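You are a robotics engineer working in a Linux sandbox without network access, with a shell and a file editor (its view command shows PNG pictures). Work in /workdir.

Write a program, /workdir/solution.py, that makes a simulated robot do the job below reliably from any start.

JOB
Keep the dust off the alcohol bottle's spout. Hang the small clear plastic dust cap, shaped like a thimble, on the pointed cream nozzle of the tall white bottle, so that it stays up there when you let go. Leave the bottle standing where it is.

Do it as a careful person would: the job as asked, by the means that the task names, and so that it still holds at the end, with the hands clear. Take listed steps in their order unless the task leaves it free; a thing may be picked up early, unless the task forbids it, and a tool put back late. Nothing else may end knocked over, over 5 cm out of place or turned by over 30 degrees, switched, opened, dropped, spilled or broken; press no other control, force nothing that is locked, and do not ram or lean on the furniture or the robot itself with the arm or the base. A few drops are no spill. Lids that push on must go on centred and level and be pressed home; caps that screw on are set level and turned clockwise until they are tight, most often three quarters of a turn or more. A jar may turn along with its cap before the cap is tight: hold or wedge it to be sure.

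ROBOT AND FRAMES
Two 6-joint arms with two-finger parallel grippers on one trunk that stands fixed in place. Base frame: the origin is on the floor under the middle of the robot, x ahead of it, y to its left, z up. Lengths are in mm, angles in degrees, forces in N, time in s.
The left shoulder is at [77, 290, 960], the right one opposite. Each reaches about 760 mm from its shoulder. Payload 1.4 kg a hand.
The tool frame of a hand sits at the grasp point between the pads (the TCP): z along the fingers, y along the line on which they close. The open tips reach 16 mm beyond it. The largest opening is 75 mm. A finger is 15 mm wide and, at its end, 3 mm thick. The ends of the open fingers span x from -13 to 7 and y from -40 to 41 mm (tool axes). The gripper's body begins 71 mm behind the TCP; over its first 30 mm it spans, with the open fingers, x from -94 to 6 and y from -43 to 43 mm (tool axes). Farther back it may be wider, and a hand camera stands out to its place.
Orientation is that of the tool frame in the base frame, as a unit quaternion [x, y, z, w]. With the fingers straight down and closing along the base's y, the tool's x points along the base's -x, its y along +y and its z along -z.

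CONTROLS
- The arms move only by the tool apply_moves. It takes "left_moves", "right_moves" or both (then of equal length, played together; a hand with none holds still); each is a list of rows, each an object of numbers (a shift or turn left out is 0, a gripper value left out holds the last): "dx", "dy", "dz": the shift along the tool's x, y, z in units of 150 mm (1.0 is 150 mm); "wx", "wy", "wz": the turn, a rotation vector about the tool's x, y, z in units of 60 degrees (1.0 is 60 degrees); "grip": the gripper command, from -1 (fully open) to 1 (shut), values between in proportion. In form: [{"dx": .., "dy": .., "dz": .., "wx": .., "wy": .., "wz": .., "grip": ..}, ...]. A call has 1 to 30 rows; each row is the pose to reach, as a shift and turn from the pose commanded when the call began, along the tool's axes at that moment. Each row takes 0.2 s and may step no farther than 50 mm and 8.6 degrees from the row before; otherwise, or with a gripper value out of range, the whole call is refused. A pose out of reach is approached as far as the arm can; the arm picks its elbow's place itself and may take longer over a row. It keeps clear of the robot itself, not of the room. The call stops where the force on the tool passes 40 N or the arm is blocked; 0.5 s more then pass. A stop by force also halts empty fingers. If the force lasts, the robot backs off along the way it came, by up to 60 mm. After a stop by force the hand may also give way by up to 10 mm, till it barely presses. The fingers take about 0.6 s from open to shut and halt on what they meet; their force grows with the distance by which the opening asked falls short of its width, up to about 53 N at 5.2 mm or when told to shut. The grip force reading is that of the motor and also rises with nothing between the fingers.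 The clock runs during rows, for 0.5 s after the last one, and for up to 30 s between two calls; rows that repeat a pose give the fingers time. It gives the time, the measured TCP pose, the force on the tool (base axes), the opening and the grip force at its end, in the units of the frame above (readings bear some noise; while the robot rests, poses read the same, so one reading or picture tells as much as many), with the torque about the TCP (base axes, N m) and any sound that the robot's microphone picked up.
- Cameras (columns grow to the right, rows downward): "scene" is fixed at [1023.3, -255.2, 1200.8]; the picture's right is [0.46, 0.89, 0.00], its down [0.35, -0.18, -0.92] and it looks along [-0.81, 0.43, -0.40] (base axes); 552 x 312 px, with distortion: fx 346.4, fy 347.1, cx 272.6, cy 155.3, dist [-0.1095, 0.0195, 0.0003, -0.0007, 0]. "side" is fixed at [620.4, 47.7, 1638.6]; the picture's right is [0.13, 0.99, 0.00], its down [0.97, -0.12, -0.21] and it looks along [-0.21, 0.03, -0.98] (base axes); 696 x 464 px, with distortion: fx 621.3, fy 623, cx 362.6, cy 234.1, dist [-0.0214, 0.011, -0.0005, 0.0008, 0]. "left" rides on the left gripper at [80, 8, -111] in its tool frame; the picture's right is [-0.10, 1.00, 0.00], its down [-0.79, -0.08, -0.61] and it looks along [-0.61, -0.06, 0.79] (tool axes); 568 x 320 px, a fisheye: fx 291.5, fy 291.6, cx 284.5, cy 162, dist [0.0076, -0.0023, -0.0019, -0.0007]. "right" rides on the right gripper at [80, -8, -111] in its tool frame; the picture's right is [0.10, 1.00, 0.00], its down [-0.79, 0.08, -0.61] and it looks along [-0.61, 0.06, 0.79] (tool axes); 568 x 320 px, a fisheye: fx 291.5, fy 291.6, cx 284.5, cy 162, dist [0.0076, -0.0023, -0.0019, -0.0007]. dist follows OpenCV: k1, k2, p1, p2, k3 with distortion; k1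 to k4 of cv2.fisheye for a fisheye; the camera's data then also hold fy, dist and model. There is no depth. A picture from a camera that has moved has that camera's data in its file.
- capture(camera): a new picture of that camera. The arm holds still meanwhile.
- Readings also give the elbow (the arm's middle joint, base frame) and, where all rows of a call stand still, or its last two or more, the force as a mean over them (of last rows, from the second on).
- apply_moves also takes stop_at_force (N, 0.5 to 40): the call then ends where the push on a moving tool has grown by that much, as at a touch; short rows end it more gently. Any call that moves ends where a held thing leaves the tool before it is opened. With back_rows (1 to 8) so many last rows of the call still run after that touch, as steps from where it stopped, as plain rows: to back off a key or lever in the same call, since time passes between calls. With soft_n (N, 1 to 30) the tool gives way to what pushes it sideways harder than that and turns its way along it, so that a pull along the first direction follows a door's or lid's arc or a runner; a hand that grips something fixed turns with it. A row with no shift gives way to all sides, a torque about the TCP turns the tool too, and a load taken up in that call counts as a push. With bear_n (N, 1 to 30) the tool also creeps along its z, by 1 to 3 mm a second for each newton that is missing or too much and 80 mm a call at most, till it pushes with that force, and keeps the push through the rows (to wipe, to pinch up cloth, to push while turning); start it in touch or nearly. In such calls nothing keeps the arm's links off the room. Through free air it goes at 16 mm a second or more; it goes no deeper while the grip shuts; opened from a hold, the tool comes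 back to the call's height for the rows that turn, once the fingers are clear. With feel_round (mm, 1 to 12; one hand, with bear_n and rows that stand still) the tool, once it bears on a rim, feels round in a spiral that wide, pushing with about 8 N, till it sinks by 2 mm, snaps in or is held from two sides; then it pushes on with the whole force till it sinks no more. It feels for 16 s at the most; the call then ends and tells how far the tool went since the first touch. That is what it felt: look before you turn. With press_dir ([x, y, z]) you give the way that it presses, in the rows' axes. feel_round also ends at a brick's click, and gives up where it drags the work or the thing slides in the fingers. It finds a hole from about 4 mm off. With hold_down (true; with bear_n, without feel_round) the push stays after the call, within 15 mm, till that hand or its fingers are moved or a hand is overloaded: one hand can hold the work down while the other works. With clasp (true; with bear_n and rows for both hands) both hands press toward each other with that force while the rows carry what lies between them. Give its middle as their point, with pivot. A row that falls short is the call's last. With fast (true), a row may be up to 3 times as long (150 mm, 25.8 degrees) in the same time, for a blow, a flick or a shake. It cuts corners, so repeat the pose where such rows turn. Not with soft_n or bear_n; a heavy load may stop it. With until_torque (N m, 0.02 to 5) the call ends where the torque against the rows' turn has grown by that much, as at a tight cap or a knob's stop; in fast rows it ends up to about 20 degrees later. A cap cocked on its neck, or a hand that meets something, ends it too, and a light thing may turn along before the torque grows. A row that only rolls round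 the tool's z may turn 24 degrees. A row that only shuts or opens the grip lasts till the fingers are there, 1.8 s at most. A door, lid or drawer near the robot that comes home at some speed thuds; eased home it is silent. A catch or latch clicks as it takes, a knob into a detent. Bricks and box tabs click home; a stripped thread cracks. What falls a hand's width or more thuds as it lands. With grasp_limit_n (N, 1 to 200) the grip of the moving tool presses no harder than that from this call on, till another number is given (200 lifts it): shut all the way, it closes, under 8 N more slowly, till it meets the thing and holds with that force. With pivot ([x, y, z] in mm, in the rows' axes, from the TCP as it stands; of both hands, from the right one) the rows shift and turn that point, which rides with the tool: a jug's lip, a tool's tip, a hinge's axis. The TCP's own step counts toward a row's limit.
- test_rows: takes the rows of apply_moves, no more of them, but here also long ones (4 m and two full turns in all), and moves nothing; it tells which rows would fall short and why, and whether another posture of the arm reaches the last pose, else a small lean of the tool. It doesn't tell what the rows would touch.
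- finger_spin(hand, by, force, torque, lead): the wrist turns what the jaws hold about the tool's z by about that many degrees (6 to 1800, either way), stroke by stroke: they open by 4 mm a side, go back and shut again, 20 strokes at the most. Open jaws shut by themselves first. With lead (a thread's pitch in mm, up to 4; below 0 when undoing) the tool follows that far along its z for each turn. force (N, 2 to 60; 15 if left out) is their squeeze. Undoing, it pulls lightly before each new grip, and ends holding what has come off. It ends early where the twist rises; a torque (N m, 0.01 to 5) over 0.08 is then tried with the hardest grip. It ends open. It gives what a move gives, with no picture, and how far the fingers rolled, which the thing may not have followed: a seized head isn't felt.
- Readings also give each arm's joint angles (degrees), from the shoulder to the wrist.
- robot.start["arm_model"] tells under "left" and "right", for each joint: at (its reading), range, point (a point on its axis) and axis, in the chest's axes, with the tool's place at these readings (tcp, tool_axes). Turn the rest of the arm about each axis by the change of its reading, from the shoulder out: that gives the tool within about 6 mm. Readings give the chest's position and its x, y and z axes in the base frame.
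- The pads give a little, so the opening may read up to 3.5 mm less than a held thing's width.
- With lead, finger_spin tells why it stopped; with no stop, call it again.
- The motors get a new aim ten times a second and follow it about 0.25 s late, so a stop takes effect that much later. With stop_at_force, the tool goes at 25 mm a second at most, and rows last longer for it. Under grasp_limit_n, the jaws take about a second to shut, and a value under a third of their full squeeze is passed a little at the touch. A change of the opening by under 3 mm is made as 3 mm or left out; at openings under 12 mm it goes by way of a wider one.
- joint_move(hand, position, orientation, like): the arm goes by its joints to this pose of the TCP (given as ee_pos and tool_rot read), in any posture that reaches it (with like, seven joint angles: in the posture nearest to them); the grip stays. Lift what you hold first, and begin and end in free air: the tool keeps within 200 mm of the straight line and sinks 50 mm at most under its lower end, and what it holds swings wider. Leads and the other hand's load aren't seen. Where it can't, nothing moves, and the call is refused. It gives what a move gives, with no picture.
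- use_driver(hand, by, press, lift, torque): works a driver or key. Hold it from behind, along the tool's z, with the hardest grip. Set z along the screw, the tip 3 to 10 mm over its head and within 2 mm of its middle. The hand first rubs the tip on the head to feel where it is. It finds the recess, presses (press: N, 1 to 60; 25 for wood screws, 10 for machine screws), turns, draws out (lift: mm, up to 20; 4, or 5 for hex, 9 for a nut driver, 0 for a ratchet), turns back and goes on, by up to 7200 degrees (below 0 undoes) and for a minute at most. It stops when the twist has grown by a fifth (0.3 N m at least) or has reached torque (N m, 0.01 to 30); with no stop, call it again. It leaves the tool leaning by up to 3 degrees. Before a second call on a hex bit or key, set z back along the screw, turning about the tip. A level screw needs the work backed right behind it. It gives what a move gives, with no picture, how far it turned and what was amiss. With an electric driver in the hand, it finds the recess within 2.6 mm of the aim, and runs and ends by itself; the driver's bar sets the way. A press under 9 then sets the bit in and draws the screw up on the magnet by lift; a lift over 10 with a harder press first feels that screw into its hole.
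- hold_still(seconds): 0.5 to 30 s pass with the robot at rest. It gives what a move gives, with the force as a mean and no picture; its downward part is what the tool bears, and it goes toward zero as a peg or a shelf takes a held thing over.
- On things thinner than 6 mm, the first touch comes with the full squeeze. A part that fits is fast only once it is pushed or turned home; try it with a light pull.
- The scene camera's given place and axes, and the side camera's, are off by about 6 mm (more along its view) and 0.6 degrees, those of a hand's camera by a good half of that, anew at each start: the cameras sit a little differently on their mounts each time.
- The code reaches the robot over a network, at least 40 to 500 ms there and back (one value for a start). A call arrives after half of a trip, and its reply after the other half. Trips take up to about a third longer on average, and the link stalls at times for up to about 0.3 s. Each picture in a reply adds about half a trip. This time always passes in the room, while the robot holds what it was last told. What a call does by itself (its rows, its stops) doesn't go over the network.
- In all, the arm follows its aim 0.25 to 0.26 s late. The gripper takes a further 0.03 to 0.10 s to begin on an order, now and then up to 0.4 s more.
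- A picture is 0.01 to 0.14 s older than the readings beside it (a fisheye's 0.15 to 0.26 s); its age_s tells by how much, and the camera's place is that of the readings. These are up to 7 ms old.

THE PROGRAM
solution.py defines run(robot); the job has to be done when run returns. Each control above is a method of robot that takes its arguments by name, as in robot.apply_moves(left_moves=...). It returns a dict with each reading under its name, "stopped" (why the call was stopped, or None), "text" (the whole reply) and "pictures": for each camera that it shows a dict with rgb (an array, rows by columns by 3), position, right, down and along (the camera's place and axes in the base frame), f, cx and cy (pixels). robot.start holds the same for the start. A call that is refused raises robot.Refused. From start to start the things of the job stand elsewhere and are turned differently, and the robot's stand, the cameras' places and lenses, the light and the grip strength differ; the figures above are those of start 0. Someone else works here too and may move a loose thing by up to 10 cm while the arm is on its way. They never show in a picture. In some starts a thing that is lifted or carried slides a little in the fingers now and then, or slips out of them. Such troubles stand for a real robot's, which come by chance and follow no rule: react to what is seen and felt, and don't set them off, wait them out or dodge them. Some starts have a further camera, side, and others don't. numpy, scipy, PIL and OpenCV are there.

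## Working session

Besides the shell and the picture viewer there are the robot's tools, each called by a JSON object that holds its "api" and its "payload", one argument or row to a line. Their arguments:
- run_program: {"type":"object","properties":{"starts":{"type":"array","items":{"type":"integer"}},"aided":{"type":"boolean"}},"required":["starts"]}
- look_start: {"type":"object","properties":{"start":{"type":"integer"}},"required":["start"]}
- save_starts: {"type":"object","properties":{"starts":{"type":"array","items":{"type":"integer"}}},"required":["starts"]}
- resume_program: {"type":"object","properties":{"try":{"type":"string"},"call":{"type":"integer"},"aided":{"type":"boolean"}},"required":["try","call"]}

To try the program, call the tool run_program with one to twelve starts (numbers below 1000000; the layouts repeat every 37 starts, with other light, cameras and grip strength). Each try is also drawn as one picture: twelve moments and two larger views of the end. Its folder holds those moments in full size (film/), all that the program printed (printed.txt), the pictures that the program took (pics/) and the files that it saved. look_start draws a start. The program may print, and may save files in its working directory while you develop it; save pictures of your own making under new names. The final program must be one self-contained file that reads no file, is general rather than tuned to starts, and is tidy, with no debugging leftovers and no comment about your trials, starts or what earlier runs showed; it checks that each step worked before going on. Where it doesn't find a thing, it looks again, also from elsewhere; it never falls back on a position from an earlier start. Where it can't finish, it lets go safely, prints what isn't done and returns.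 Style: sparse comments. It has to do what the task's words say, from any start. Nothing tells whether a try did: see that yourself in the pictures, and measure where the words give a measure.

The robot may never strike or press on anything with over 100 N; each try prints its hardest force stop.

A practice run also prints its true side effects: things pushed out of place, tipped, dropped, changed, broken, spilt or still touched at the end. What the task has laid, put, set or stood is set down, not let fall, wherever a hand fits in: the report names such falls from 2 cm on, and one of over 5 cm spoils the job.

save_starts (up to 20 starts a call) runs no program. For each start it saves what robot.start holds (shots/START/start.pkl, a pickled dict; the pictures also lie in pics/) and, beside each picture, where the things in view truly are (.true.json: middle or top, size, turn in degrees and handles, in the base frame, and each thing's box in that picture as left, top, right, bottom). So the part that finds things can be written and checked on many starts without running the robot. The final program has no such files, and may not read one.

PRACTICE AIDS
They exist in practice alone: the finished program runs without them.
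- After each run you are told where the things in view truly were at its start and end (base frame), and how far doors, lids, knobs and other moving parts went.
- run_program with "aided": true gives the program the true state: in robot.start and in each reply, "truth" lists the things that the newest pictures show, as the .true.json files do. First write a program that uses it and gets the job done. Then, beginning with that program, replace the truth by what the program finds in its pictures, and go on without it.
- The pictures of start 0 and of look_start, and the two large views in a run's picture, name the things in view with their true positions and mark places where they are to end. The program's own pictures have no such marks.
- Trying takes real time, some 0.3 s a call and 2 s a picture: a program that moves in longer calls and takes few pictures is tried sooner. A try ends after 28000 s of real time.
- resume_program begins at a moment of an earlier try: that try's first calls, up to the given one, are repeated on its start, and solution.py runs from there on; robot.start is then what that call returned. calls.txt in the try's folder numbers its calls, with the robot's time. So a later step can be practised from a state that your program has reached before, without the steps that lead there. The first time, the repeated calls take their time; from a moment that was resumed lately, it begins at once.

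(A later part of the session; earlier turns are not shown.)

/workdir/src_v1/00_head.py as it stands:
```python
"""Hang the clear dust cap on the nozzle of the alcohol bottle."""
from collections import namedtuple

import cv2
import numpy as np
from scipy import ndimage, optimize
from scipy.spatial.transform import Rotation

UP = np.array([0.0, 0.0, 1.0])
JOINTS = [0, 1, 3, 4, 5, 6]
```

{"api": "run_program", "payload": {
  "starts": [300,302,303,304,305],
  "aided": true
}}

```text
start 300: the program ran to its end; ended at 189 s after 90 calls; force stops 0; side effects: none; picture: runs/015_start300/film.png
truly, at the start (base frame, mm): clear dust cap middle [587.0, -70.0, 761.0], turned -90.0 degrees; alcohol bottle cap middle [523.0, 31.0, 868.0], turned 96.0 degrees; alcohol bottle middle [523.0, 31.0, 806.0], turned 96.0 degrees; stencil case middle [512.0, 200.0, 754.0], turned -90.0 degrees; grey screwdriver middle [529.0, 293.0, 761.0], turned 125.0 degrees; plastic pry pick middle [545.0, 200.0, 753.0], turned -90.0 degrees; flux syringe cap middle [529.0, 260.0, 762.0], turned 118.0 degrees; earpiece speaker middle [554.0, 248.0, 754.0], turned -89.0 degrees; flux syringe middle [562.0, 278.0, 762.0], turned 118.0 degrees; toothbrush middle [525.0, 367.0, 758.0], turned 129.0 degrees; phone battery middle [617.0, 220.0, 760.0], turned -91.0 degrees
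truly, at the end (base frame, mm): clear dust cap middle [627.0, 52.0, 764.0], turned -50.0 degrees; alcohol bottle cap middle [512.0, 26.0, 868.0], turned 95.0 degrees; alcohol bottle middle [512.0, 26.0, 806.0], turned 95.0 degrees; steel dipping dish middle [705.0, -60.0, 764.0], turned -90.0 degrees; marker pen middle [703.0, 172.0, 757.0], turned -1.0 degrees; plastic pry pick middle [545.0, 200.0, 753.0], turned -90.0 degrees; opened phone middle [629.0, 218.0, 757.0], turned -91.0 degrees; phone battery middle [617.0, 220.0, 760.0], turned -91.0 degrees; stencil case middle [512.0, 200.0, 754.0], turned -90.0 degrees; marker pen cap middle [703.0, 222.0, 757.0], turned -1.0 degrees; iron stand middle [785.0, 165.0, 772.0], turned -90.0 degrees; purple screwdriver middle [721.0, 203.0, 757.0], turned 2.0 degrees; tweezers arm middle [727.0, 211.0, 757.0], turned to -0.0 degrees (shut 0.0, open 3.0); tweezers middle [727.0, 218.0, 754.0], turned -177.0 degrees; earpiece speaker middle [554.0, 248.0, 754.0], turned -89.0 degrees; preheating plate cord middle [831.0, 6.0, 766.0]
truly, parts that move: ring light thumbscrew turns from 0 (shut) to 360 (open) degrees: -0 at the start, -0 to -0 on the way, -0 at the end; zoom knob turns from 0 (shut) to 270 (open) degrees: 0 at the start, 0 to 0 on the way, 0 at the end; plate temperature dial turns from 0 (shut) to 270 (open) degrees: 0 at the start, 0 to 0 on the way, 0 at the end; preheating plate switch turns from 0 (shut) to 44 (open) degrees: -0 at the start, -0 to -0 on the way, -0 at the end; tweezers arm turns from 0 (shut) to 3 (open) degrees: -0 at the start, -0 to -0 on the way, -0 at the end

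start 302: the program ran to its end; ended at 128 s after 63 calls; force stops 0; side effects: none; picture: runs/015_start302/film.png
truly, at the start (base frame, mm): clear dust cap middle [587.0, -70.0, 761.0], turned -90.0 degrees; alcohol bottle cap middle [622.0, 123.0, 868.0], turned 94.0 degrees; stencil case middle [512.0, 200.0, 754.0], turned -90.0 degrees; grey screwdriver middle [528.0, 293.0, 761.0], turned 125.0 degrees; plastic pry pick middle [545.0, 200.0, 753.0], turned -90.0 degrees; earpiece speaker middle [554.0, 248.0, 754.0], turned -89.0 degrees; flux syringe middle [562.0, 278.0, 762.0], turned 118.0 degrees; toothbrush middle [525.0, 367.0, 758.0], turned 129.0 degrees; alcohol bottle middle [622.0, 123.0, 806.0], turned 94.0 degrees; used wick piece middle [551.0, 336.0, 753.0], turned -90.0 degrees; phone battery middle [617.0, 220.0, 760.0], turned -91.0 degrees; opened phone middle [629.0, 218.0, 757.0], turned -91.0 degrees; steel spatula middle [608.0, 357.0, 755.0], turned 128.0 degrees; flex cable middle [633.0, 289.0, 755.0], turned -90.0 degrees; charging board middle [627.0, 314.0, 754.0], turned -90.0 degrees
truly, at the end (base frame, mm): clear dust cap middle [527.0, 71.0, 764.0], turned -49.0 degrees; alcohol bottle cap middle [622.0, 123.0, 868.0], turned 94.0 degrees; alcohol bottle middle [622.0, 123.0, 806.0], turned 94.0 degrees; stencil case middle [512.0, 200.0, 754.0], turned -90.0 degrees; plastic pry pick middle [545.0, 200.0, 753.0], turned -90.0 degrees; phone battery middle [617.0, 220.0, 760.0], turned -91.0 degrees; earpiece speaker middle [554.0, 248.0, 754.0], turned -89.0 degrees; flux syringe cap middle [529.0, 260.0, 762.0], turned 118.0 degrees; opened phone middle [629.0, 218.0, 757.0], turned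 -91.0 degrees; steel dipping dish middle [705.0, -60.0, 764.0], turned -90.0 degrees; grey screwdriver middle [528.0, 293.0, 761.0], turned 125.0 degrees; marker pen middle [703.0, 172.0, 757.0], turned -1.0 degrees; flux syringe middle [562.0, 278.0, 762.0], turned 118.0 degrees; marker pen cap middle [703.0, 222.0, 757.0], turned -1.0 degrees; flex cable middle [633.0, 289.0, 755.0], turned -90.0 degrees; vibration motor middle [681.0, 257.0, 754.0], turned -90.0 degrees
truly, parts that move: ring light thumbscrew turns from 0 (shut) to 360 (open) degrees: -0 at the start, -0 to -0 on the way, -0 at the end; zoom knob turns from 0 (shut) to 270 (open) degrees: 0 at the start, 0 to 0 on the way, 0 at the end; plate temperature dial turns from 0 (shut) to 270 (open) degrees: 0 at the start, 0 to 0 on the way, 0 at the end; preheating plate switch turns from 0 (shut) to 44 (open) degrees: -0 at the start, -0 to -0 on the way, -0 at the end

start 303: the program ran to its end; ended at 154 s after 64 calls; force stops 0; side effects: none; picture: runs/015_start303/film.png
truly, at the start (base frame, mm): clear dust cap middle [587.0, -120.0, 761.0], turned -90.0 degrees; alcohol bottle cap middle [598.0, 38.0, 868.0], turned 8.0 degrees; stencil case middle [512.0, 150.0, 754.0], turned -90.0 degrees; grey screwdriver middle [529.0, 243.0, 761.0], turned 125.0 degrees; flux syringe cap middle [529.0, 210.0, 762.0], turned 118.0 degrees; plastic pry pick middle [545.0, 150.0, 753.0], turned -90.0 degrees; alcohol bottle middle [598.0, 38.0, 806.0], turned 8.0 degrees; earpiece speaker middle [554.0, 198.0, 754.0], turned -89.0 degrees; flux syringe middle [562.0, 228.0, 762.0], turned 118.0 degrees; toothbrush middle [525.0, 317.0, 758.0], turned 129.0 degrees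; used wick piece middle [551.0, 286.0, 753.0], turned -90.0 degrees
truly, at the end (base frame, mm): clear dust cap middle [493.0, 45.0, 764.0], turned 7.0 degrees; alcohol bottle cap middle [598.0, 38.0, 868.0], turned 8.0 degrees; stencil case middle [512.0, 150.0, 754.0], turned -90.0 degrees; plastic pry pick middle [545.0, 150.0, 753.0], turned -90.0 degrees; alcohol bottle middle [598.0, 38.0, 806.0], turned 8.0 degrees; flux syringe cap middle [529.0, 210.0, 762.0], turned 118.0 degrees; earpiece speaker middle [554.0, 198.0, 754.0], turned -89.0 degrees; grey screwdriver middle [529.0, 243.0, 761.0], turned 125.0 degrees; phone battery middle [617.0, 170.0, 760.0], turned -91.0 degrees; flux syringe middle [562.0, 228.0, 762.0], turned 118.0 degrees; opened phone middle [629.0, 168.0, 757.0], turned -91.0 degrees; used wick piece middle [551.0, 286.0, 753.0], turned -90.0 degrees; flex cable middle [633.0, 239.0, 755.0], turned -90.0 degrees; marker pen middle [703.0, 122.0, 757.0], turned -1.0 degrees; charging board middle [627.0, 264.0, 754.0], turned -90.0 degrees; vibration motor middle [681.0, 207.0, 754.0], turned -90.0 degrees
truly, parts that move: ring light thumbscrew turns from 0 (shut) to 360 (open) degrees: -0 at the start, -0 to -0 on the way, -0 at the end; zoom knob turns from 0 (shut) to 270 (open) degrees: 0 at the start, 0 to 0 on the way, 0 at the end; microscope head slides from -20 (shut) to 20 (open) mm: -0 at the start, -0 to -0 on the way, -0 at the end; holder jaw slides from -3 (shut) to 8 (open) mm: -0.1 at the start, -0.1 to -0.1 on the way, -0.1 at the end; plate temperature dial turns from 0 (shut) to 270 (open) degrees: 0 at the start, 0 to 0 on the way, 0 at the end; preheating plate switch turns from 0 (shut) to 44 (open) degrees: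 -0 at the start, -0 to -0 on the way, -0 at the end

start 304: the program ran to its end; ended at 119 s after 69 calls; force stops 0; side effects: none; picture: runs/015_start304/film.png
truly, at the start (base frame, mm): clear dust cap middle [587.0, -70.0, 761.0], turned -90.0 degrees; alcohol bottle cap middle [536.0, 107.0, 868.0], turned 44.0 degrees; alcohol bottle middle [536.0, 107.0, 806.0], turned 44.0 degrees; stencil case middle [512.0, 200.0, 754.0], turned -90.0 degrees; grey screwdriver middle [529.0, 293.0, 761.0], turned 125.0 degrees; plastic pry pick middle [545.0, 200.0, 753.0], turned -90.0 degrees; flux syringe cap middle [529.0, 260.0, 762.0], turned 118.0 degrees; earpiece speaker middle [554.0, 248.0, 754.0], turned -89.0 degrees; flux syringe middle [562.0, 278.0, 762.0], turned 118.0 degrees
truly, at the end (base frame, mm): clear dust cap middle [493.0, 72.0, 764.0], turned -21.0 degrees; alcohol bottle cap middle [536.0, 107.0, 868.0], turned 44.0 degrees; alcohol bottle middle [536.0, 107.0, 806.0], turned 44.0 degrees; stencil case middle [512.0, 200.0, 754.0], turned -90.0 degrees; plastic pry pick middle [545.0, 200.0, 753.0], turned -90.0 degrees; earpiece speaker middle [554.0, 248.0, 754.0], turned -89.0 degrees; phone battery middle [617.0, 220.0, 760.0], turned -91.0 degrees; flux syringe cap middle [529.0, 260.0, 762.0], turned 118.0 degrees; opened phone middle [629.0, 218.0, 757.0], turned -91.0 degrees; steel dipping dish middle [705.0, -60.0, 764.0], turned -90.0 degrees; grey screwdriver middle [529.0, 293.0, 761.0], turned 125.0 degrees; flux syringe middle [562.0, 278.0, 762.0], turned 118.0 degrees; marker pen middle [703.0, 172.0, 757.0], turned -1.0 degrees; marker pen cap middle [703.0, 222.0, 757.0], turned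 -1.0 degrees; flex cable middle [633.0, 289.0, 755.0], turned -90.0 degrees; vibration motor middle [681.0, 257.0, 754.0], turned -90.0 degrees
truly, parts that move: ring light thumbscrew turns from 0 (shut) to 360 (open) degrees: -0 at the start, -0 to -0 on the way, -0 at the end; zoom knob turns from 0 (shut) to 270 (open) degrees: 0 at the start, 0 to 0 on the way, 0 at the end; plate temperature dial turns from 0 (shut) to 270 (open) degrees: 0 at the start, 0 to 0 on the way, 0 at the end; preheating plate switch turns from 0 (shut) to 44 (open) degrees: -0 at the start, -0 to -0 on the way, -0 at the end

start 305: the program ran to its end; ended at 130 s after 52 calls; force stops 0; side effects: clear cap is still touched; picture: runs/015_start305/film.png
truly, at the start (base frame, mm): clear dust cap middle [587.0, -70.0, 761.0], turned -90.0 degrees; alcohol bottle cap middle [563.0, 81.0, 868.0], turned -42.0 degrees; stencil case middle [512.0, 200.0, 754.0], turned -90.0 degrees; alcohol bottle middle [563.0, 81.0, 806.0], turned -42.0 degrees; grey screwdriver middle [529.0, 293.0, 761.0], turned 125.0 degrees; flux syringe cap middle [529.0, 260.0, 762.0], turned 118.0 degrees; plastic pry pick middle [545.0, 200.0, 753.0], turned -90.0 degrees; earpiece speaker middle [554.0, 248.0, 754.0], turned -89.0 degrees; flux syringe middle [562.0, 278.0, 762.0], turned 118.0 degrees; toothbrush middle [525.0, 367.0, 758.0], turned 129.0 degrees; phone battery middle [617.0, 220.0, 760.0], turned -91.0 degrees; opened phone middle [629.0, 218.0, 757.0], turned -91.0 degrees
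truly, at the end (base frame, mm): clear dust cap middle [489.0, 98.0, 806.0], turned -68.0 degrees; alcohol bottle cap middle [563.0, 81.0, 868.0], turned -42.0 degrees; alcohol bottle middle [563.0, 81.0, 806.0], turned -42.0 degrees; stencil case middle [512.0, 200.0, 754.0], turned -90.0 degrees; plastic pry pick middle [545.0, 200.0, 753.0], turned -90.0 degrees; flux syringe cap middle [529.0, 260.0, 762.0], turned 118.0 degrees; earpiece speaker middle [554.0, 248.0, 754.0], turned -89.0 degrees; grey screwdriver middle [529.0, 293.0, 761.0], turned 125.0 degrees; phone battery middle [617.0, 220.0, 760.0], turned -91.0 degrees; opened phone middle [629.0, 218.0, 757.0], turned -91.0 degrees; flux syringe middle [562.0, 278.0, 762.0], turned 118.0 degrees; marker pen middle [703.0, 172.0, 757.0], turned -1.0 degrees; flex cable middle [633.0, 289.0, 755.0], turned -90.0 degrees; used wick piece middle [551.0, 336.0, 753.0], turned -90.0 degrees; marker pen cap middle [703.0, 222.0, 757.0], turned -1.0 degrees; vibration motor middle [681.0, 257.0, 754.0], turned -90.0 degrees
truly, parts that move: ring light thumbscrew turns from 0 (shut) to 360 (open) degrees: -0 at the start, -0 to -0 on the way, -0 at the end; plate temperature dial turns from 0 (shut) to 270 (open) degrees: 0 at the start, 0 to 0 on the way, 0 at the end; preheating plate switch turns from 0 (shut) to 44 (open) degrees: -0 at the start, -0 to -0 on the way, -0 at the end; holder jaw slides from -3 (shut) to 8 (open) mm: -0.1 at the start, -0.1 to -0.1 on the way, -0.1 at the end; zoom knob turns from 0 (shut) to 270 (open) degrees: 0 at the start, 0 to 0 on the way, 0 at the end
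```

```bash
cd /workdir; ls; ls runs | tail -20; wc -l src/*; cat src/91_mat.py; cat src/90_dev.py
```

```text
an1.py
build.sh
cam.py
crop2.py
crops.py
dev.py
exp1.py
exp2.py
exp3.py
exp4.py
exp5.py
exp6.py
exp7.py
hand2.py
kin.py
mont.py
pics
reach.py
runs
sh2.py
shots
show.py
sol_v1.py
solution.py
src
src_v1
start0
summ.py
t_app.py
t_arm.py
t_cal.py
t_cal2.py
t_cal3.py
t_dep.py
t_far.py
t_h3.py
t_held.py
t_hung.py
t_hung2.py
t_in.py
t_map.py
t_marg.py
t_near.py
t_plan.py
t_prof.py
t_rel.py
t_scale.py
t_shape.py
tab.py
view
012_start111
013_start200
013_start201
013_start202
013_start203
013_start204
013_start205
013_start206
013_start207
013_start208
013_start209
014_start300
014_start301
014_start302
014_start303
015_start300
015_start302
015_start303
015_start304
015_start305
   14 src/00_head.py
   86 src/10_arm.py
   87 src/20_hand.py
  124 src/30_view.py
   42 src/35_fit.py
  142 src/40_find.py
  139 src/50_plan.py
  349 src/60_job.py
   62 src/90_dev.py
   30 src/91_mat.py
 1075 total


# ---- experiment: leave the cap on the mat, turned at random, then do the job
def mat_trial(robot):
    job = Job(robot); rng = np.random.default_rng(int(robot.start['left_ee_pos'][0] * 10))
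    while not job.held: job.step()
    B, hand = job.bench, job.hand
    from scipy.ndimage import distance_transform_edt as edt
    B2 = Bench(); B2.bottle = B.bottle; B2.survey(job.view('side'))
    cells = FLOOR_PLAN[(5 * edt(ndimage.binary_closing(B2.mat)) > 30) & (B.bottle_gap(FLOOR_PLAN) > 45) & (FLOOR_PLAN[..., 1] < B.bottle[1] + 40)]
    for _ in range(3000):
        spot = cells[rng.integers(len(cells))]; stand = rng.random() < 0.01
        R = attitude(rng.uniform(-100, 120), -38 if stand else 46)
        p = spot + (20 if stand else 13.6) * UP - R @ job.held.origin
        if ease(hand, p, R, B) > 0.15: break
    say('MAT', spot, heading_of(R[:, 1]) - 90, stand)
    job.set_down(Plan(1, hand, p, R))
    for h in job.hands: job.park(h)
    job.view('side'); job.view('scene')
    for h in job.hands:
        plan = plan_look(h, spot + 10 * UP, B)
        if plan.merit > 0: job.travel(h, plan.p, plan.R); job.view()
    for _ in range(4):
        try:
            job.cap = job.cap or known; known = job.cap
            job.step()
        except Trouble: job.recover()
        if job.held: break
    job.view()
HOOK[0] = mat_trial


# ---- development wrapper
import pickle, traceback, time
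np.set_printoptions(precision=1, suppress=True, linewidth=200)
LOG = []; OUT = None; STACK = []; TRUTH = {}; CLOCK = [0]
def say(*a): print('%5.0f' % CLOCK[0], '  ' * len(STACK), *a, file=OUT, flush=True)
def fmt(x):
    if isinstance(x, Pose): return f'Pose({x.origin} {x.axis.round(2).tolist()} {x.score:.2f})'
    if isinstance(x, Plan): return f'Plan({x.merit:.2f} {x.hand.side} {x.p} h{wrap(heading_of(x.R[:,1])-90):.0f} t{np.degrees(np.arctan2(-x.R[2,0],-x.R[2,2])):.0f})' if x.R is not None else 'noplan'
    if isinstance(x, (list, tuple)): return ' '.join(fmt(y) for y in x[:3])
    if isinstance(x, View): return 'view'
    return str(x)
def spy(owner, name, quiet=False):
    f = owner[name] if isinstance(owner, dict) else getattr(owner, name)
    def g(*a, **k):
        if not quiet: say(name, fmt([x for x in a if isinstance(x, (Plan,))])); 
        STACK.append(name)
        try: r = f(*a, **k)
        except Trouble as e:
            if not getattr(e, 'told', 0): say('TROUBLE', e); e.told = 1
            raise
        finally: STACK.pop()
        if r is not None:
            say(name, '=', fmt(r))
            if LOG and name in ('track', 'see_held', 'see_nozzle', 'caps_in', 'face_nozzle', 'is_hung'):
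                LOG[-1]['fits'].append((name, [tuple(x) for x in (r if isinstance(r, list) else [r] if isinstance(r, Pose) else r[1:] if isinstance(r, tuple) else [])]))
        return r
    owner.__setitem__(name, g) if isinstance(owner, dict) else setattr(owner, name, g)
for n in ('find_cap', 'inspect', 'pick', 'set_down', 'hang', 'is_hung', 'recover'): spy(Job, n)
_sh = Job.see_held
def see_held(s, v):
    _sh(s, v); h = s.hand; return Pose(h.p + h.R @ s.held.origin, h.R @ s.held.axis, s.held.score)
Job.see_held = see_held
_ct = cone_tint
def cone_tint(v, n):
    r = _ct(v, n); say('see_nozzle =', fmt(n), 'tint %.3f flank %.3f' % (r, flank_tint(v, n))); LOG[-1]['fits'].append(('see_nozzle', [tuple(n)])); return r
for n in ('track', 'see_held', 'face_nozzle'): spy(Job, n, True)
for n in ('caps_in', 'bottle_in', 'cap_near'): spy(globals(), n, True)
class Tap:
    def __init__(s, r): s.r = r; s.last = r.start
    def __getattr__(s, k): return getattr(s.r, k)
    def apply_moves(s, **k):
        r = s.r.apply_moves(**k); s.last = r; CLOCK[0] = r.get('time_s', 0)
        odd = [l for l in r['text'].split('\n') if any(w in l for w in ('short', 'sound', 'thud', 'left the', 'stopped', 'heard', 'click'))]
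        if odd: say('!!', ' | '.join(odd)[:300])
        return r
    def capture(s, camera):
        r = s.r.capture(camera=camera); T = {t['name']: t for t in r.get('truth') or []}
        c, b = T.get('clear dust cap'), T.get('alcohol bottle cap')
        pose = {k: v for k, v in s.last.items() if k.startswith(camera + '_')}
        say(f'[{len(LOG)} {camera}]', pose.get(camera + '_ee_pos', ''), pose.get(camera + '_width', ''), *(['T cap', c and (c['centre'], c['tilt'], c['yaw']), 'bot', b and b['centre']] if T else []))
        LOG.append(dict(cam=camera, pic=r['pictures'][camera], cap=c, bot=b, stack=list(STACK), pose=pose, fits=[]))
        return r
run_plain = run
HOOK = [None]
def run(robot):
    global OUT
    OUT = open('trace.txt', 'w')
    try: (HOOK[0] or run_plain)(Tap(robot))
    except Exception: traceback.print_exc(file=OUT); print('CRASH', traceback.format_exc()[-100:])
    pickle.dump(LOG, open('log.pkl', 'wb'))
```

```bash
cd /workdir; cat src/00_head.py src/10_arm.py src/20_hand.py src/30_view.py src/35_fit.py
```

```text
"""Hang the clear dust cap on the nozzle of the alcohol bottle."""
from collections import namedtuple
from contextlib import suppress
from itertools import chain, combinations

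import cv2
import numpy as np
from scipy import ndimage
from scipy.spatial.transform import Rotation

UP = np.array([0.0, 0.0, 1.0])
JOINTS = [0, 1, 3, 4, 5, 6]


# ---------------------------------------------------------------- kinematics

def unit(v):
    return v / np.linalg.norm(v, axis=-1, keepdims=True)


def turn(vector_deg):
    return Rotation.from_rotvec(vector_deg, degrees=True).as_matrix()


def level(heading):
    h = np.radians(heading)
    return np.stack([np.cos(h), np.sin(h), 0 * h], -1)


def heading_of(v):
    return np.degrees(np.arctan2(v[..., 1], v[..., 0]))


def wrap(deg):
    return (deg + 180) % 360 - 180


def attitude(heading, tilt):
    """Tool axes with level jaws and the fingers swung from straight down toward the heading."""
    heading, tilt = np.broadcast_arrays(np.asarray(heading, float), np.radians(tilt))
    s, c = np.sin(tilt)[..., None], np.cos(tilt)[..., None]
    ahead = level(heading)
    return np.stack([-c * ahead - s * UP, level(heading + 90), s * ahead - c * UP], -1)


class Arm:
    """Kinematics of one arm: a base turn, three parallel pitch joints, wrist yaw and roll."""

    def __init__(self, start, side):
        model = start["arm_model"][side]
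        chest, origin = np.array(start["chest axes"]).T, np.array(start["chest position"])
        self.at = np.array(model["at"])[JOINTS]
        self.limits = np.array(model["range"])[JOINTS]
        self.points = np.array(model["point"])[JOINTS] @ chest.T + origin
        self.axes = unit(np.array(model["axis"])[JOINTS] @ chest.T)
        self.tcp = chest @ model["tcp"] + origin
        self.tool = Rotation.from_matrix(chest @ np.array(model["tool_axes"]).T).as_matrix()
        self.base = self.points[0] * [1, 1, 0]
        wrist = self.points[5] + self.axes[5] * ((self.points[4] - self.points[5]) @ self.axes[5])
        self.wrist = (wrist - self.tcp) @ self.tool
        self.heading = heading_of(wrist - self.base)
        knots = np.vstack([self.points[1:4], wrist]) - self.base
        knots = knots @ level(self.heading) - 1j * knots[:, 2]
        self.shoulder, self.links = knots[0], np.diff(knots)
        self.yaw, self.roll = self._wrist_angles(self.heading, self.tool)[1:]

    @staticmethod
    def _wrist_angles(heading, R):
        normal, z = level(heading + 90), R[..., 2]
        pitch = np.sum(z * level(heading), -1) - 1j * z[..., 2]
        yaw = np.degrees(np.arcsin(np.clip(np.sum(z * normal, -1), -1, 1)))
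        roll = np.degrees(np.arctan2(np.sum(R[..., 0] * normal, -1), np.sum(R[..., 1] * normal, -1)))
        return pitch / np.abs(pitch), yaw, roll

    def joints(self, p, R):
        """Joint angles for tool poses, and how many degrees each stays inside the limits."""
        w = p + R @ self.wrist - self.base
        heading = heading_of(w)
        pitch, yaw, roll = self._wrist_angles(heading, R)
        l1, l2, l3 = np.abs(self.links)
        span = np.hypot(w[..., 0], w[..., 1]) - 1j * w[..., 2] - l3 * pitch - self.shoulder
        bend = np.arccos(np.clip((np.abs(span) ** 2 - l1 ** 2 - l2 ** 2) / (2 * l1 * l2), -1, 1))
        upper = span / (l1 + l2 * np.exp(1j * bend))
        swing = [np.angle(a / b, deg=True) for a, b in zip((upper, upper * np.exp(1j * bend), pitch), self.links)]
        yaw_sign = np.sign(np.cross(self.axes[4], self.tool[:, 2]) @ self.axes[1])
        q = self.at + wrap(np.stack([
            np.sign(self.axes[0, 2]) * (heading - self.heading),
            swing[0], swing[1] - swing[0], swing[2] - swing[1],
            yaw_sign * (yaw - self.yaw),
            np.sign(self.axes[5] @ self.tool[:, 2]) * (roll - self.roll)], -1))
        q[..., 5] = wrap(q[..., 5])
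        room = np.minimum(q - self.limits[:, 0], self.limits[:, 1] - q).min(-1)
        return q, np.minimum(room, np.degrees(bend) - 12)

    def pose(self, q):
        p, R = self.tcp, self.tool
        for j in range(5, -1, -1):
            r = turn(self.axes[j] * (q[j] - self.at[j]))
            p, R = self.points[j] + r @ (p - self.points[j]), r @ R
        return p, R


# ---------------------------------------------------------------- motion

# A fading shake of the command frees the joints from their friction, so they rest on the aim.
SHAKE = np.outer([1.6, -1.5, 1.4, -1.3, 1.2, -1.1, 1.0, -0.9, 0.8, -0.7, 0.5, 0],
                 [0.35, 1.0, -0.8, -0.55, 0.5, 0.35])
FULL_OPENING, OPENING = 75.0, 48.0


class Trouble(Exception):
    """A step did not work out."""


class Hand:
    def __init__(self, robot, side):
        self.robot, self.side = robot, side
        self.arm = Arm(robot.start, side)
        self._read(robot.start)
        self.aim = self.p, self.R
        self.sag = np.zeros(3)

    def _read(self, reply):
        self.p = np.array(reply[self.side + "_ee_pos"])
        self.R = Rotation.from_quat(reply[self.side + "_tool_rot"]).as_matrix()
        self.q = np.array(reply[self.side + "_joint angles"])[JOINTS]
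        self.width = reply[self.side + "_width"]

    def play(self, poses, opening=None, **options):
        path = [self.aim]
        for p, R in poses:
            p0, R0 = path[-1]
            w = Rotation.from_matrix(R @ R0.T).as_rotvec(degrees=True)
            n = int(max(np.linalg.norm(p - p0) / 48, np.linalg.norm(w) / 8.2)) + 1
            path += [(p0 + (p - p0) * k / n, turn(w * k / n) @ R0) for k in range(1, n + 1)]
        for first in range(1, len(path), 30):
            p0, R0 = self.aim
            rows = []
            for p, R in path[first:first + 30]:
                step = np.r_[(p - p0) @ R0 / 150, Rotation.from_matrix(R0.T @ R).as_rotvec(degrees=True) / 60]
                rows.append(dict(zip(("dx", "dy", "dz", "wx", "wy", "wz"), step.tolist())))
                if opening is not None:
                    rows[-1]["grip"] = float(1 - 2 * opening / FULL_OPENING)
            try:
                reply = self.robot.apply_moves(**{self.side + "_moves": rows}, **options)
            except self.robot.Refused as refusal:
                raise Trouble(f"a move was refused: {refusal}") from refusal
            self._read(reply)
            self.aim = p, R
            if reply["stopped"]:
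                self.aim = self.p, self.R
                raise Trouble(f"the {self.side} hand stopped: {reply['stopped']}")

    def grip(self, opening, rows=4, **options):
        self.play([self.aim] * rows, opening, **options)

    def _line(self, p, R, step):
        p0, R0 = self.aim
        w = Rotation.from_matrix(R @ R0.T).as_rotvec(degrees=True)
        n = int(max(np.linalg.norm(p - p0) / step, np.linalg.norm(w) / 5)) + 1
        return [(p0 + (p - p0) * k / n, turn(w * k / n) @ R0) for k in range(1, n + 1)]

    def move(self, p, R=None, step=20, opening=None):
        self.play(self._line(p + self.sag, self.aim[1] if R is None else R, step), opening)

    def settle(self, p, R, tolerance=2.0, step=12, opening=None):
        """Go straight to a pose and come to rest on it precisely."""
        for _ in range(3):
            q = self.arm.joints(p + self.sag, R)[0]
            self.play(self._line(p + self.sag, R, step) + [self.arm.pose(q + dq) for dq in SHAKE], opening)
            miss = p - self.p
            self.sag = np.clip(self.sag + 0.6 * miss, -8, 8)
            if np.linalg.norm(miss) < tolerance:
                break

    def arc(self, start, goal):
        """The poses on the way between two others when the joints turn evenly."""
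        q0, q1 = self.arm.joints(*start)[0], self.arm.joints(*goal)[0]
        n = int(max(np.abs(q1 - q0).max() / 7, np.linalg.norm(goal[0] - start[0]) / 28)) + 2
        steps = np.arange(1, n + 1) / n
        return [self.arm.pose(q0 + (q1 - q0) * k) for k in (1 - np.cos(np.pi * steps)) / 4 + steps / 2]

    def raised(self, p, R, height):
        """The pose brought up to a height, and drawn in as far as the reach demands."""
        inward = unit((self.arm.base - p) * [1, 1, 0])
        places = np.r_[p[:2], max(p[2], height)] + np.arange(0, 200, 10)[:, None] * inward
        return places[np.argmax(np.minimum(self.arm.joints(places, R)[1], 4))], R


# ---------------------------------------------------------------- pictures

Pose = namedtuple("Pose", "origin axis score")


def blur(image, sigma):
    return cv2.GaussianBlur(image, (0, 0), sigma)


def sample(image, uv):
    flat = np.float32(uv).reshape(-1, uv.shape[-2], 2)
    return cv2.remap(image, flat, None, cv2.INTER_LINEAR).reshape(uv.shape[:-1] + image.shape[2:])


class View:
    """A picture with its camera, and a field that holds the direction and clarity of its edges."""

    def __init__(self, picture):
        self.origin = np.array(picture["position"], float)
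        u, _, vt = np.linalg.svd(np.array([picture[k] for k in ("right", "down", "along")], float))
        self.axes = u @ vt
        self.focal = np.array([picture["f"], picture.get("fy", picture["f"])])
        self.centre = np.array([picture["cx"], picture["cy"]])
        self.lens = np.r_[picture.get("dist", []), np.zeros(5)]
        self.fisheye = picture.get("model") == "fisheye"
        self.colour = smooth = blur(np.float32(picture["rgb"]) / 128, 0.6)
        self.size = np.array(smooth.shape[1::-1])
        light = smooth.min(-1)
        self.white = np.median(smooth[light >= np.percentile(light, 88)], 0)
        dx, dy = (cv2.Scharr(smooth, -1, i, 1 - i) / 32 for i in (1, 0))
        self.energy = blur((dx * dx + dy * dy).sum(-1), 0.6)
        field = blur(np.dstack([(dx * dx - dy * dy).sum(-1), 2 * (dx * dy).sum(-1)]), 0.6)
        floor = 4 * np.percentile(self.energy, 25) + 1e-5
        self.edges = field / (0.5 * self.energy + 0.5 * blur(self.energy, 2.0) + floor)[..., None]
        self._softened = {}

    def softened(self, sigma):
        if sigma not in self._softened:
            self._softened[sigma] = blur(self.edges, sigma)
        return self._softened[sigma]

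    def _distort(self, a, b):
        k, r2 = self.lens, a * a + b * b
        if self.fisheye:
            r = np.sqrt(r2) + 1e-9
            t = np.arctan(r)
            t2 = t * t
            g = t * (1 + t2 * (k[0] + t2 * (k[1] + t2 * (k[2] + t2 * k[3])))) / r
            return np.stack([a * g, b * g], -1)
        r2 = np.minimum(r2, 2)
        g = 1 + r2 * (k[0] + r2 * (k[1] + r2 * k[4]))
        return np.stack([a * g + 2 * k[2] * a * b + k[3] * (r2 + 2 * a * a),
                         b * g + 2 * k[3] * a * b + k[2] * (r2 + 2 * b * b)], -1)

    def project(self, points):
        c = (points - self.origin) @ self.axes.T
        depth = np.maximum(c[..., 2], 1.0)
        return self._distort(c[..., 0] / depth, c[..., 1] / depth) * self.focal + self.centre

    def on_level(self, uv, height):
        """Where the rays through these pixels meet a level plane."""
        seen = (uv - self.centre) / self.focal
        ab = seen
        for _ in range(25):
            ab = ab + seen - self._distort(ab[..., 0], ab[..., 1])
        rays = ab @ self.axes[:2] + self.axes[2]
        return self.origin + rays * ((height - self.origin[2]) / np.minimum(rays[..., 2:], -1e-3))

    def shows(self, points, margin=0):
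        uv = self.project(points)
        return np.all((uv >= margin) & (uv <= self.size - 1 - margin), -1)


class Shape:
    """A body of revolution: walls (height and radius at both ends) and rings (height, radius, half arc)."""

    def __init__(self, walls, rings, spacing, scale=1.0):
        rows = []
        for h0, r0, h1, r1 in walls:
            n = int(np.ceil((h1 - h0) / spacing))
            for k in (np.arange(n) + 0.5) / n:
                rows += [(h0 + k * (h1 - h0), r0 + k * (r1 - r0), (r1 - r0) / (h1 - h0), side, 0, (h1 - h0) / n, 0)
                         for side in (-1, 1)]
        for h, r, arc in rings:
            length = 2 * np.radians(arc) * r
            n = int(np.ceil(length / spacing))
            rows += [(h, r, 0, 0, np.radians(arc) * (2 * k - 1), length / n, arc == 180) for k in (np.arange(n) + 0.5) / n]
        self.h, self.r, self.slope, self.side, self.angle, self.length, self.whole = np.array(rows).T
        self.h, self.r = scale * self.h, scale * self.r

    def outline(self, view, origin, axis):
        """Pixels along the outline, and the piece of line that each stands for, as a complex number."""
        origin, axis = origin[..., None, :], axis[..., None, :]
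        eye = view.origin - origin
        along = np.sum(eye * axis, -1)
        front = eye - along[..., None] * axis
        distance = np.linalg.norm(front, axis=-1) + 1e-6
        front = front / distance[..., None]
        across = np.cross(axis, front)
        graze = (self.r + self.slope * (along - self.h)) / distance
        angle = np.where(self.side, self.side * np.arccos(np.clip(graze, -1, 1)), self.angle)
        c, s = np.cos(angle)[..., None], np.sin(angle)[..., None]
        radial = c * front + s * across
        points = origin + self.h[:, None] * axis + self.r[:, None] * radial
        tangent = np.where(self.side[:, None], axis + self.slope[:, None] * radial, c * across - s * front)
        uv = view.project(points)
        piece = (view.project(points + 0.1 * tangent) - uv) @ [10, 10j]
        # The halves of a ring seen edge-on lie on one line, which must not count twice.
        gap = 2 * self.r * np.abs(along - self.h) * view.focal[0] / np.sum(eye ** 2, -1)
        share = np.where(self.whole, np.clip(gap / 6, 0.5, 1), (self.side == 0) | (np.abs(graze) < 1))
        return uv, piece * self.length * share

    def pattern(self, view, origin, axis):
        """Pixels along the outline, and the weighted edge field that is expected there."""
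        uv, piece = self.outline(view, origin, axis)
        length = np.abs(piece) + 1e-9
        expected = -piece ** 2 / length / length.sum(-1, keepdims=True)
        return uv, np.stack([expected.real, expected.imag], -1)

    def match(self, view, origin, axis, edges=None):
        uv, expected = self.pattern(view, origin, axis)
        return np.sum(sample(view.edges if edges is None else edges, uv) * expected, (-1, -2))

    def fit(self, view, origin, axis, shift, lean):
        """The pose near a guess that suits the picture best; shift (mm) and lean (degrees) say how near."""
        ray = unit(origin - view.origin)
        right = unit(np.cross(view.axes[1], ray))
        moves = np.array([right, np.cross(ray, right), ray]) * np.broadcast_to(shift, 3)[:, None]
        leans = np.linalg.svd(axis[None])[2][1:] * np.radians(lean)
        pixels = np.linalg.norm(moves[0]) * view.focal[0] / np.linalg.norm(origin - view.origin)
        noise = np.random.default_rng(0)
        tries = noise.normal(size=(int(np.clip(25 * pixels ** 2, 400, 6000)), 5)) * [1, 1, 0.7, 0.6, 0.6]
        for softness, jitter in zip(np.geomspace(2.0, 0.5, 10), np.geomspace(0.06, 0.004, 10)):
            origins, axes = origin + tries[:, :3] @ moves, unit(axis + tries[:, 3:] @ leans)
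            scores = self.match(view, origins, axes, view.softened(softness))
            order = np.argsort(0.004 * np.sum(tries ** 2, 1) - scores)[:24]
            best = tries[order]
            steps = best[noise.integers(24, size=(2, 300))]
            tries = np.vstack([best, best[noise.integers(12, size=300)] + 0.6 * (steps[0] - steps[1])
                               + noise.normal(size=(300, 5)) * jitter])
        return Pose(origins[order[0]], axes[order[0]], scores[order[0]])

    def search(self, view, placings, region):
        """The best pose in each tile of the picture; placings lists the heights and axes to try."""
        found, edges = [], view.softened(1.2)
        heights, axes = np.array([p[0] for p in placings]), np.array([p[1] for p in placings])
        tile = np.mgrid[-8:8:1.6, -8:8:1.6].reshape(2, -1).T
        pixels = np.mgrid[8:view.size[0]:16, 8:view.size[1]:16].reshape(2, -1).T
        places = view.on_level(pixels[:, None], heights[:, None])
        inside = region(places[:, 0])
        for pixel, origins in zip(pixels[inside], places[inside]):
            uv, expected = self.pattern(view, origins, axes)
            scores = np.einsum("tpnc,pnc->tp", sample(edges, uv + tile[:, None, None]), expected)
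            t, p = np.unravel_index(scores.argmax(), scores.shape)
            found.append(Pose(view.on_level(pixel + tile[t], heights[p]), axes[p], scores[t, p]))
        return found


CAP_LENGTH, CAP_RADIUS = 34.0, 10.6
CAP = Shape([(-16, 9.83, 16, 10.75)], [(-16.75, 9.8, 180), (16.83, 10.6, 180)], 2.0)
NECK = [(-30, 19.3, -24, 18.1), (-24, 18.1, -20, 14.9), (-20, 14.9, -16, 12.1), (-13, 12.1, -2, 12.1), (4, 6.55, 25, 2.3)]
NECK_RINGS = [(-14, 11.9, 70), (-1.05, 11.4, 60), (0, 7.35, 70), (27, 2.1, 60)]
NOZZLE = Shape([(-42, 19.5, -30, 19.3)] + NECK, NECK_RINGS, 1.5, scale=0.957)
BOTTLE = Shape([(-107, 19.5, -30, 19.5)] + NECK, [(-109, 19, 80)] + NECK_RINGS, 3.0)
```

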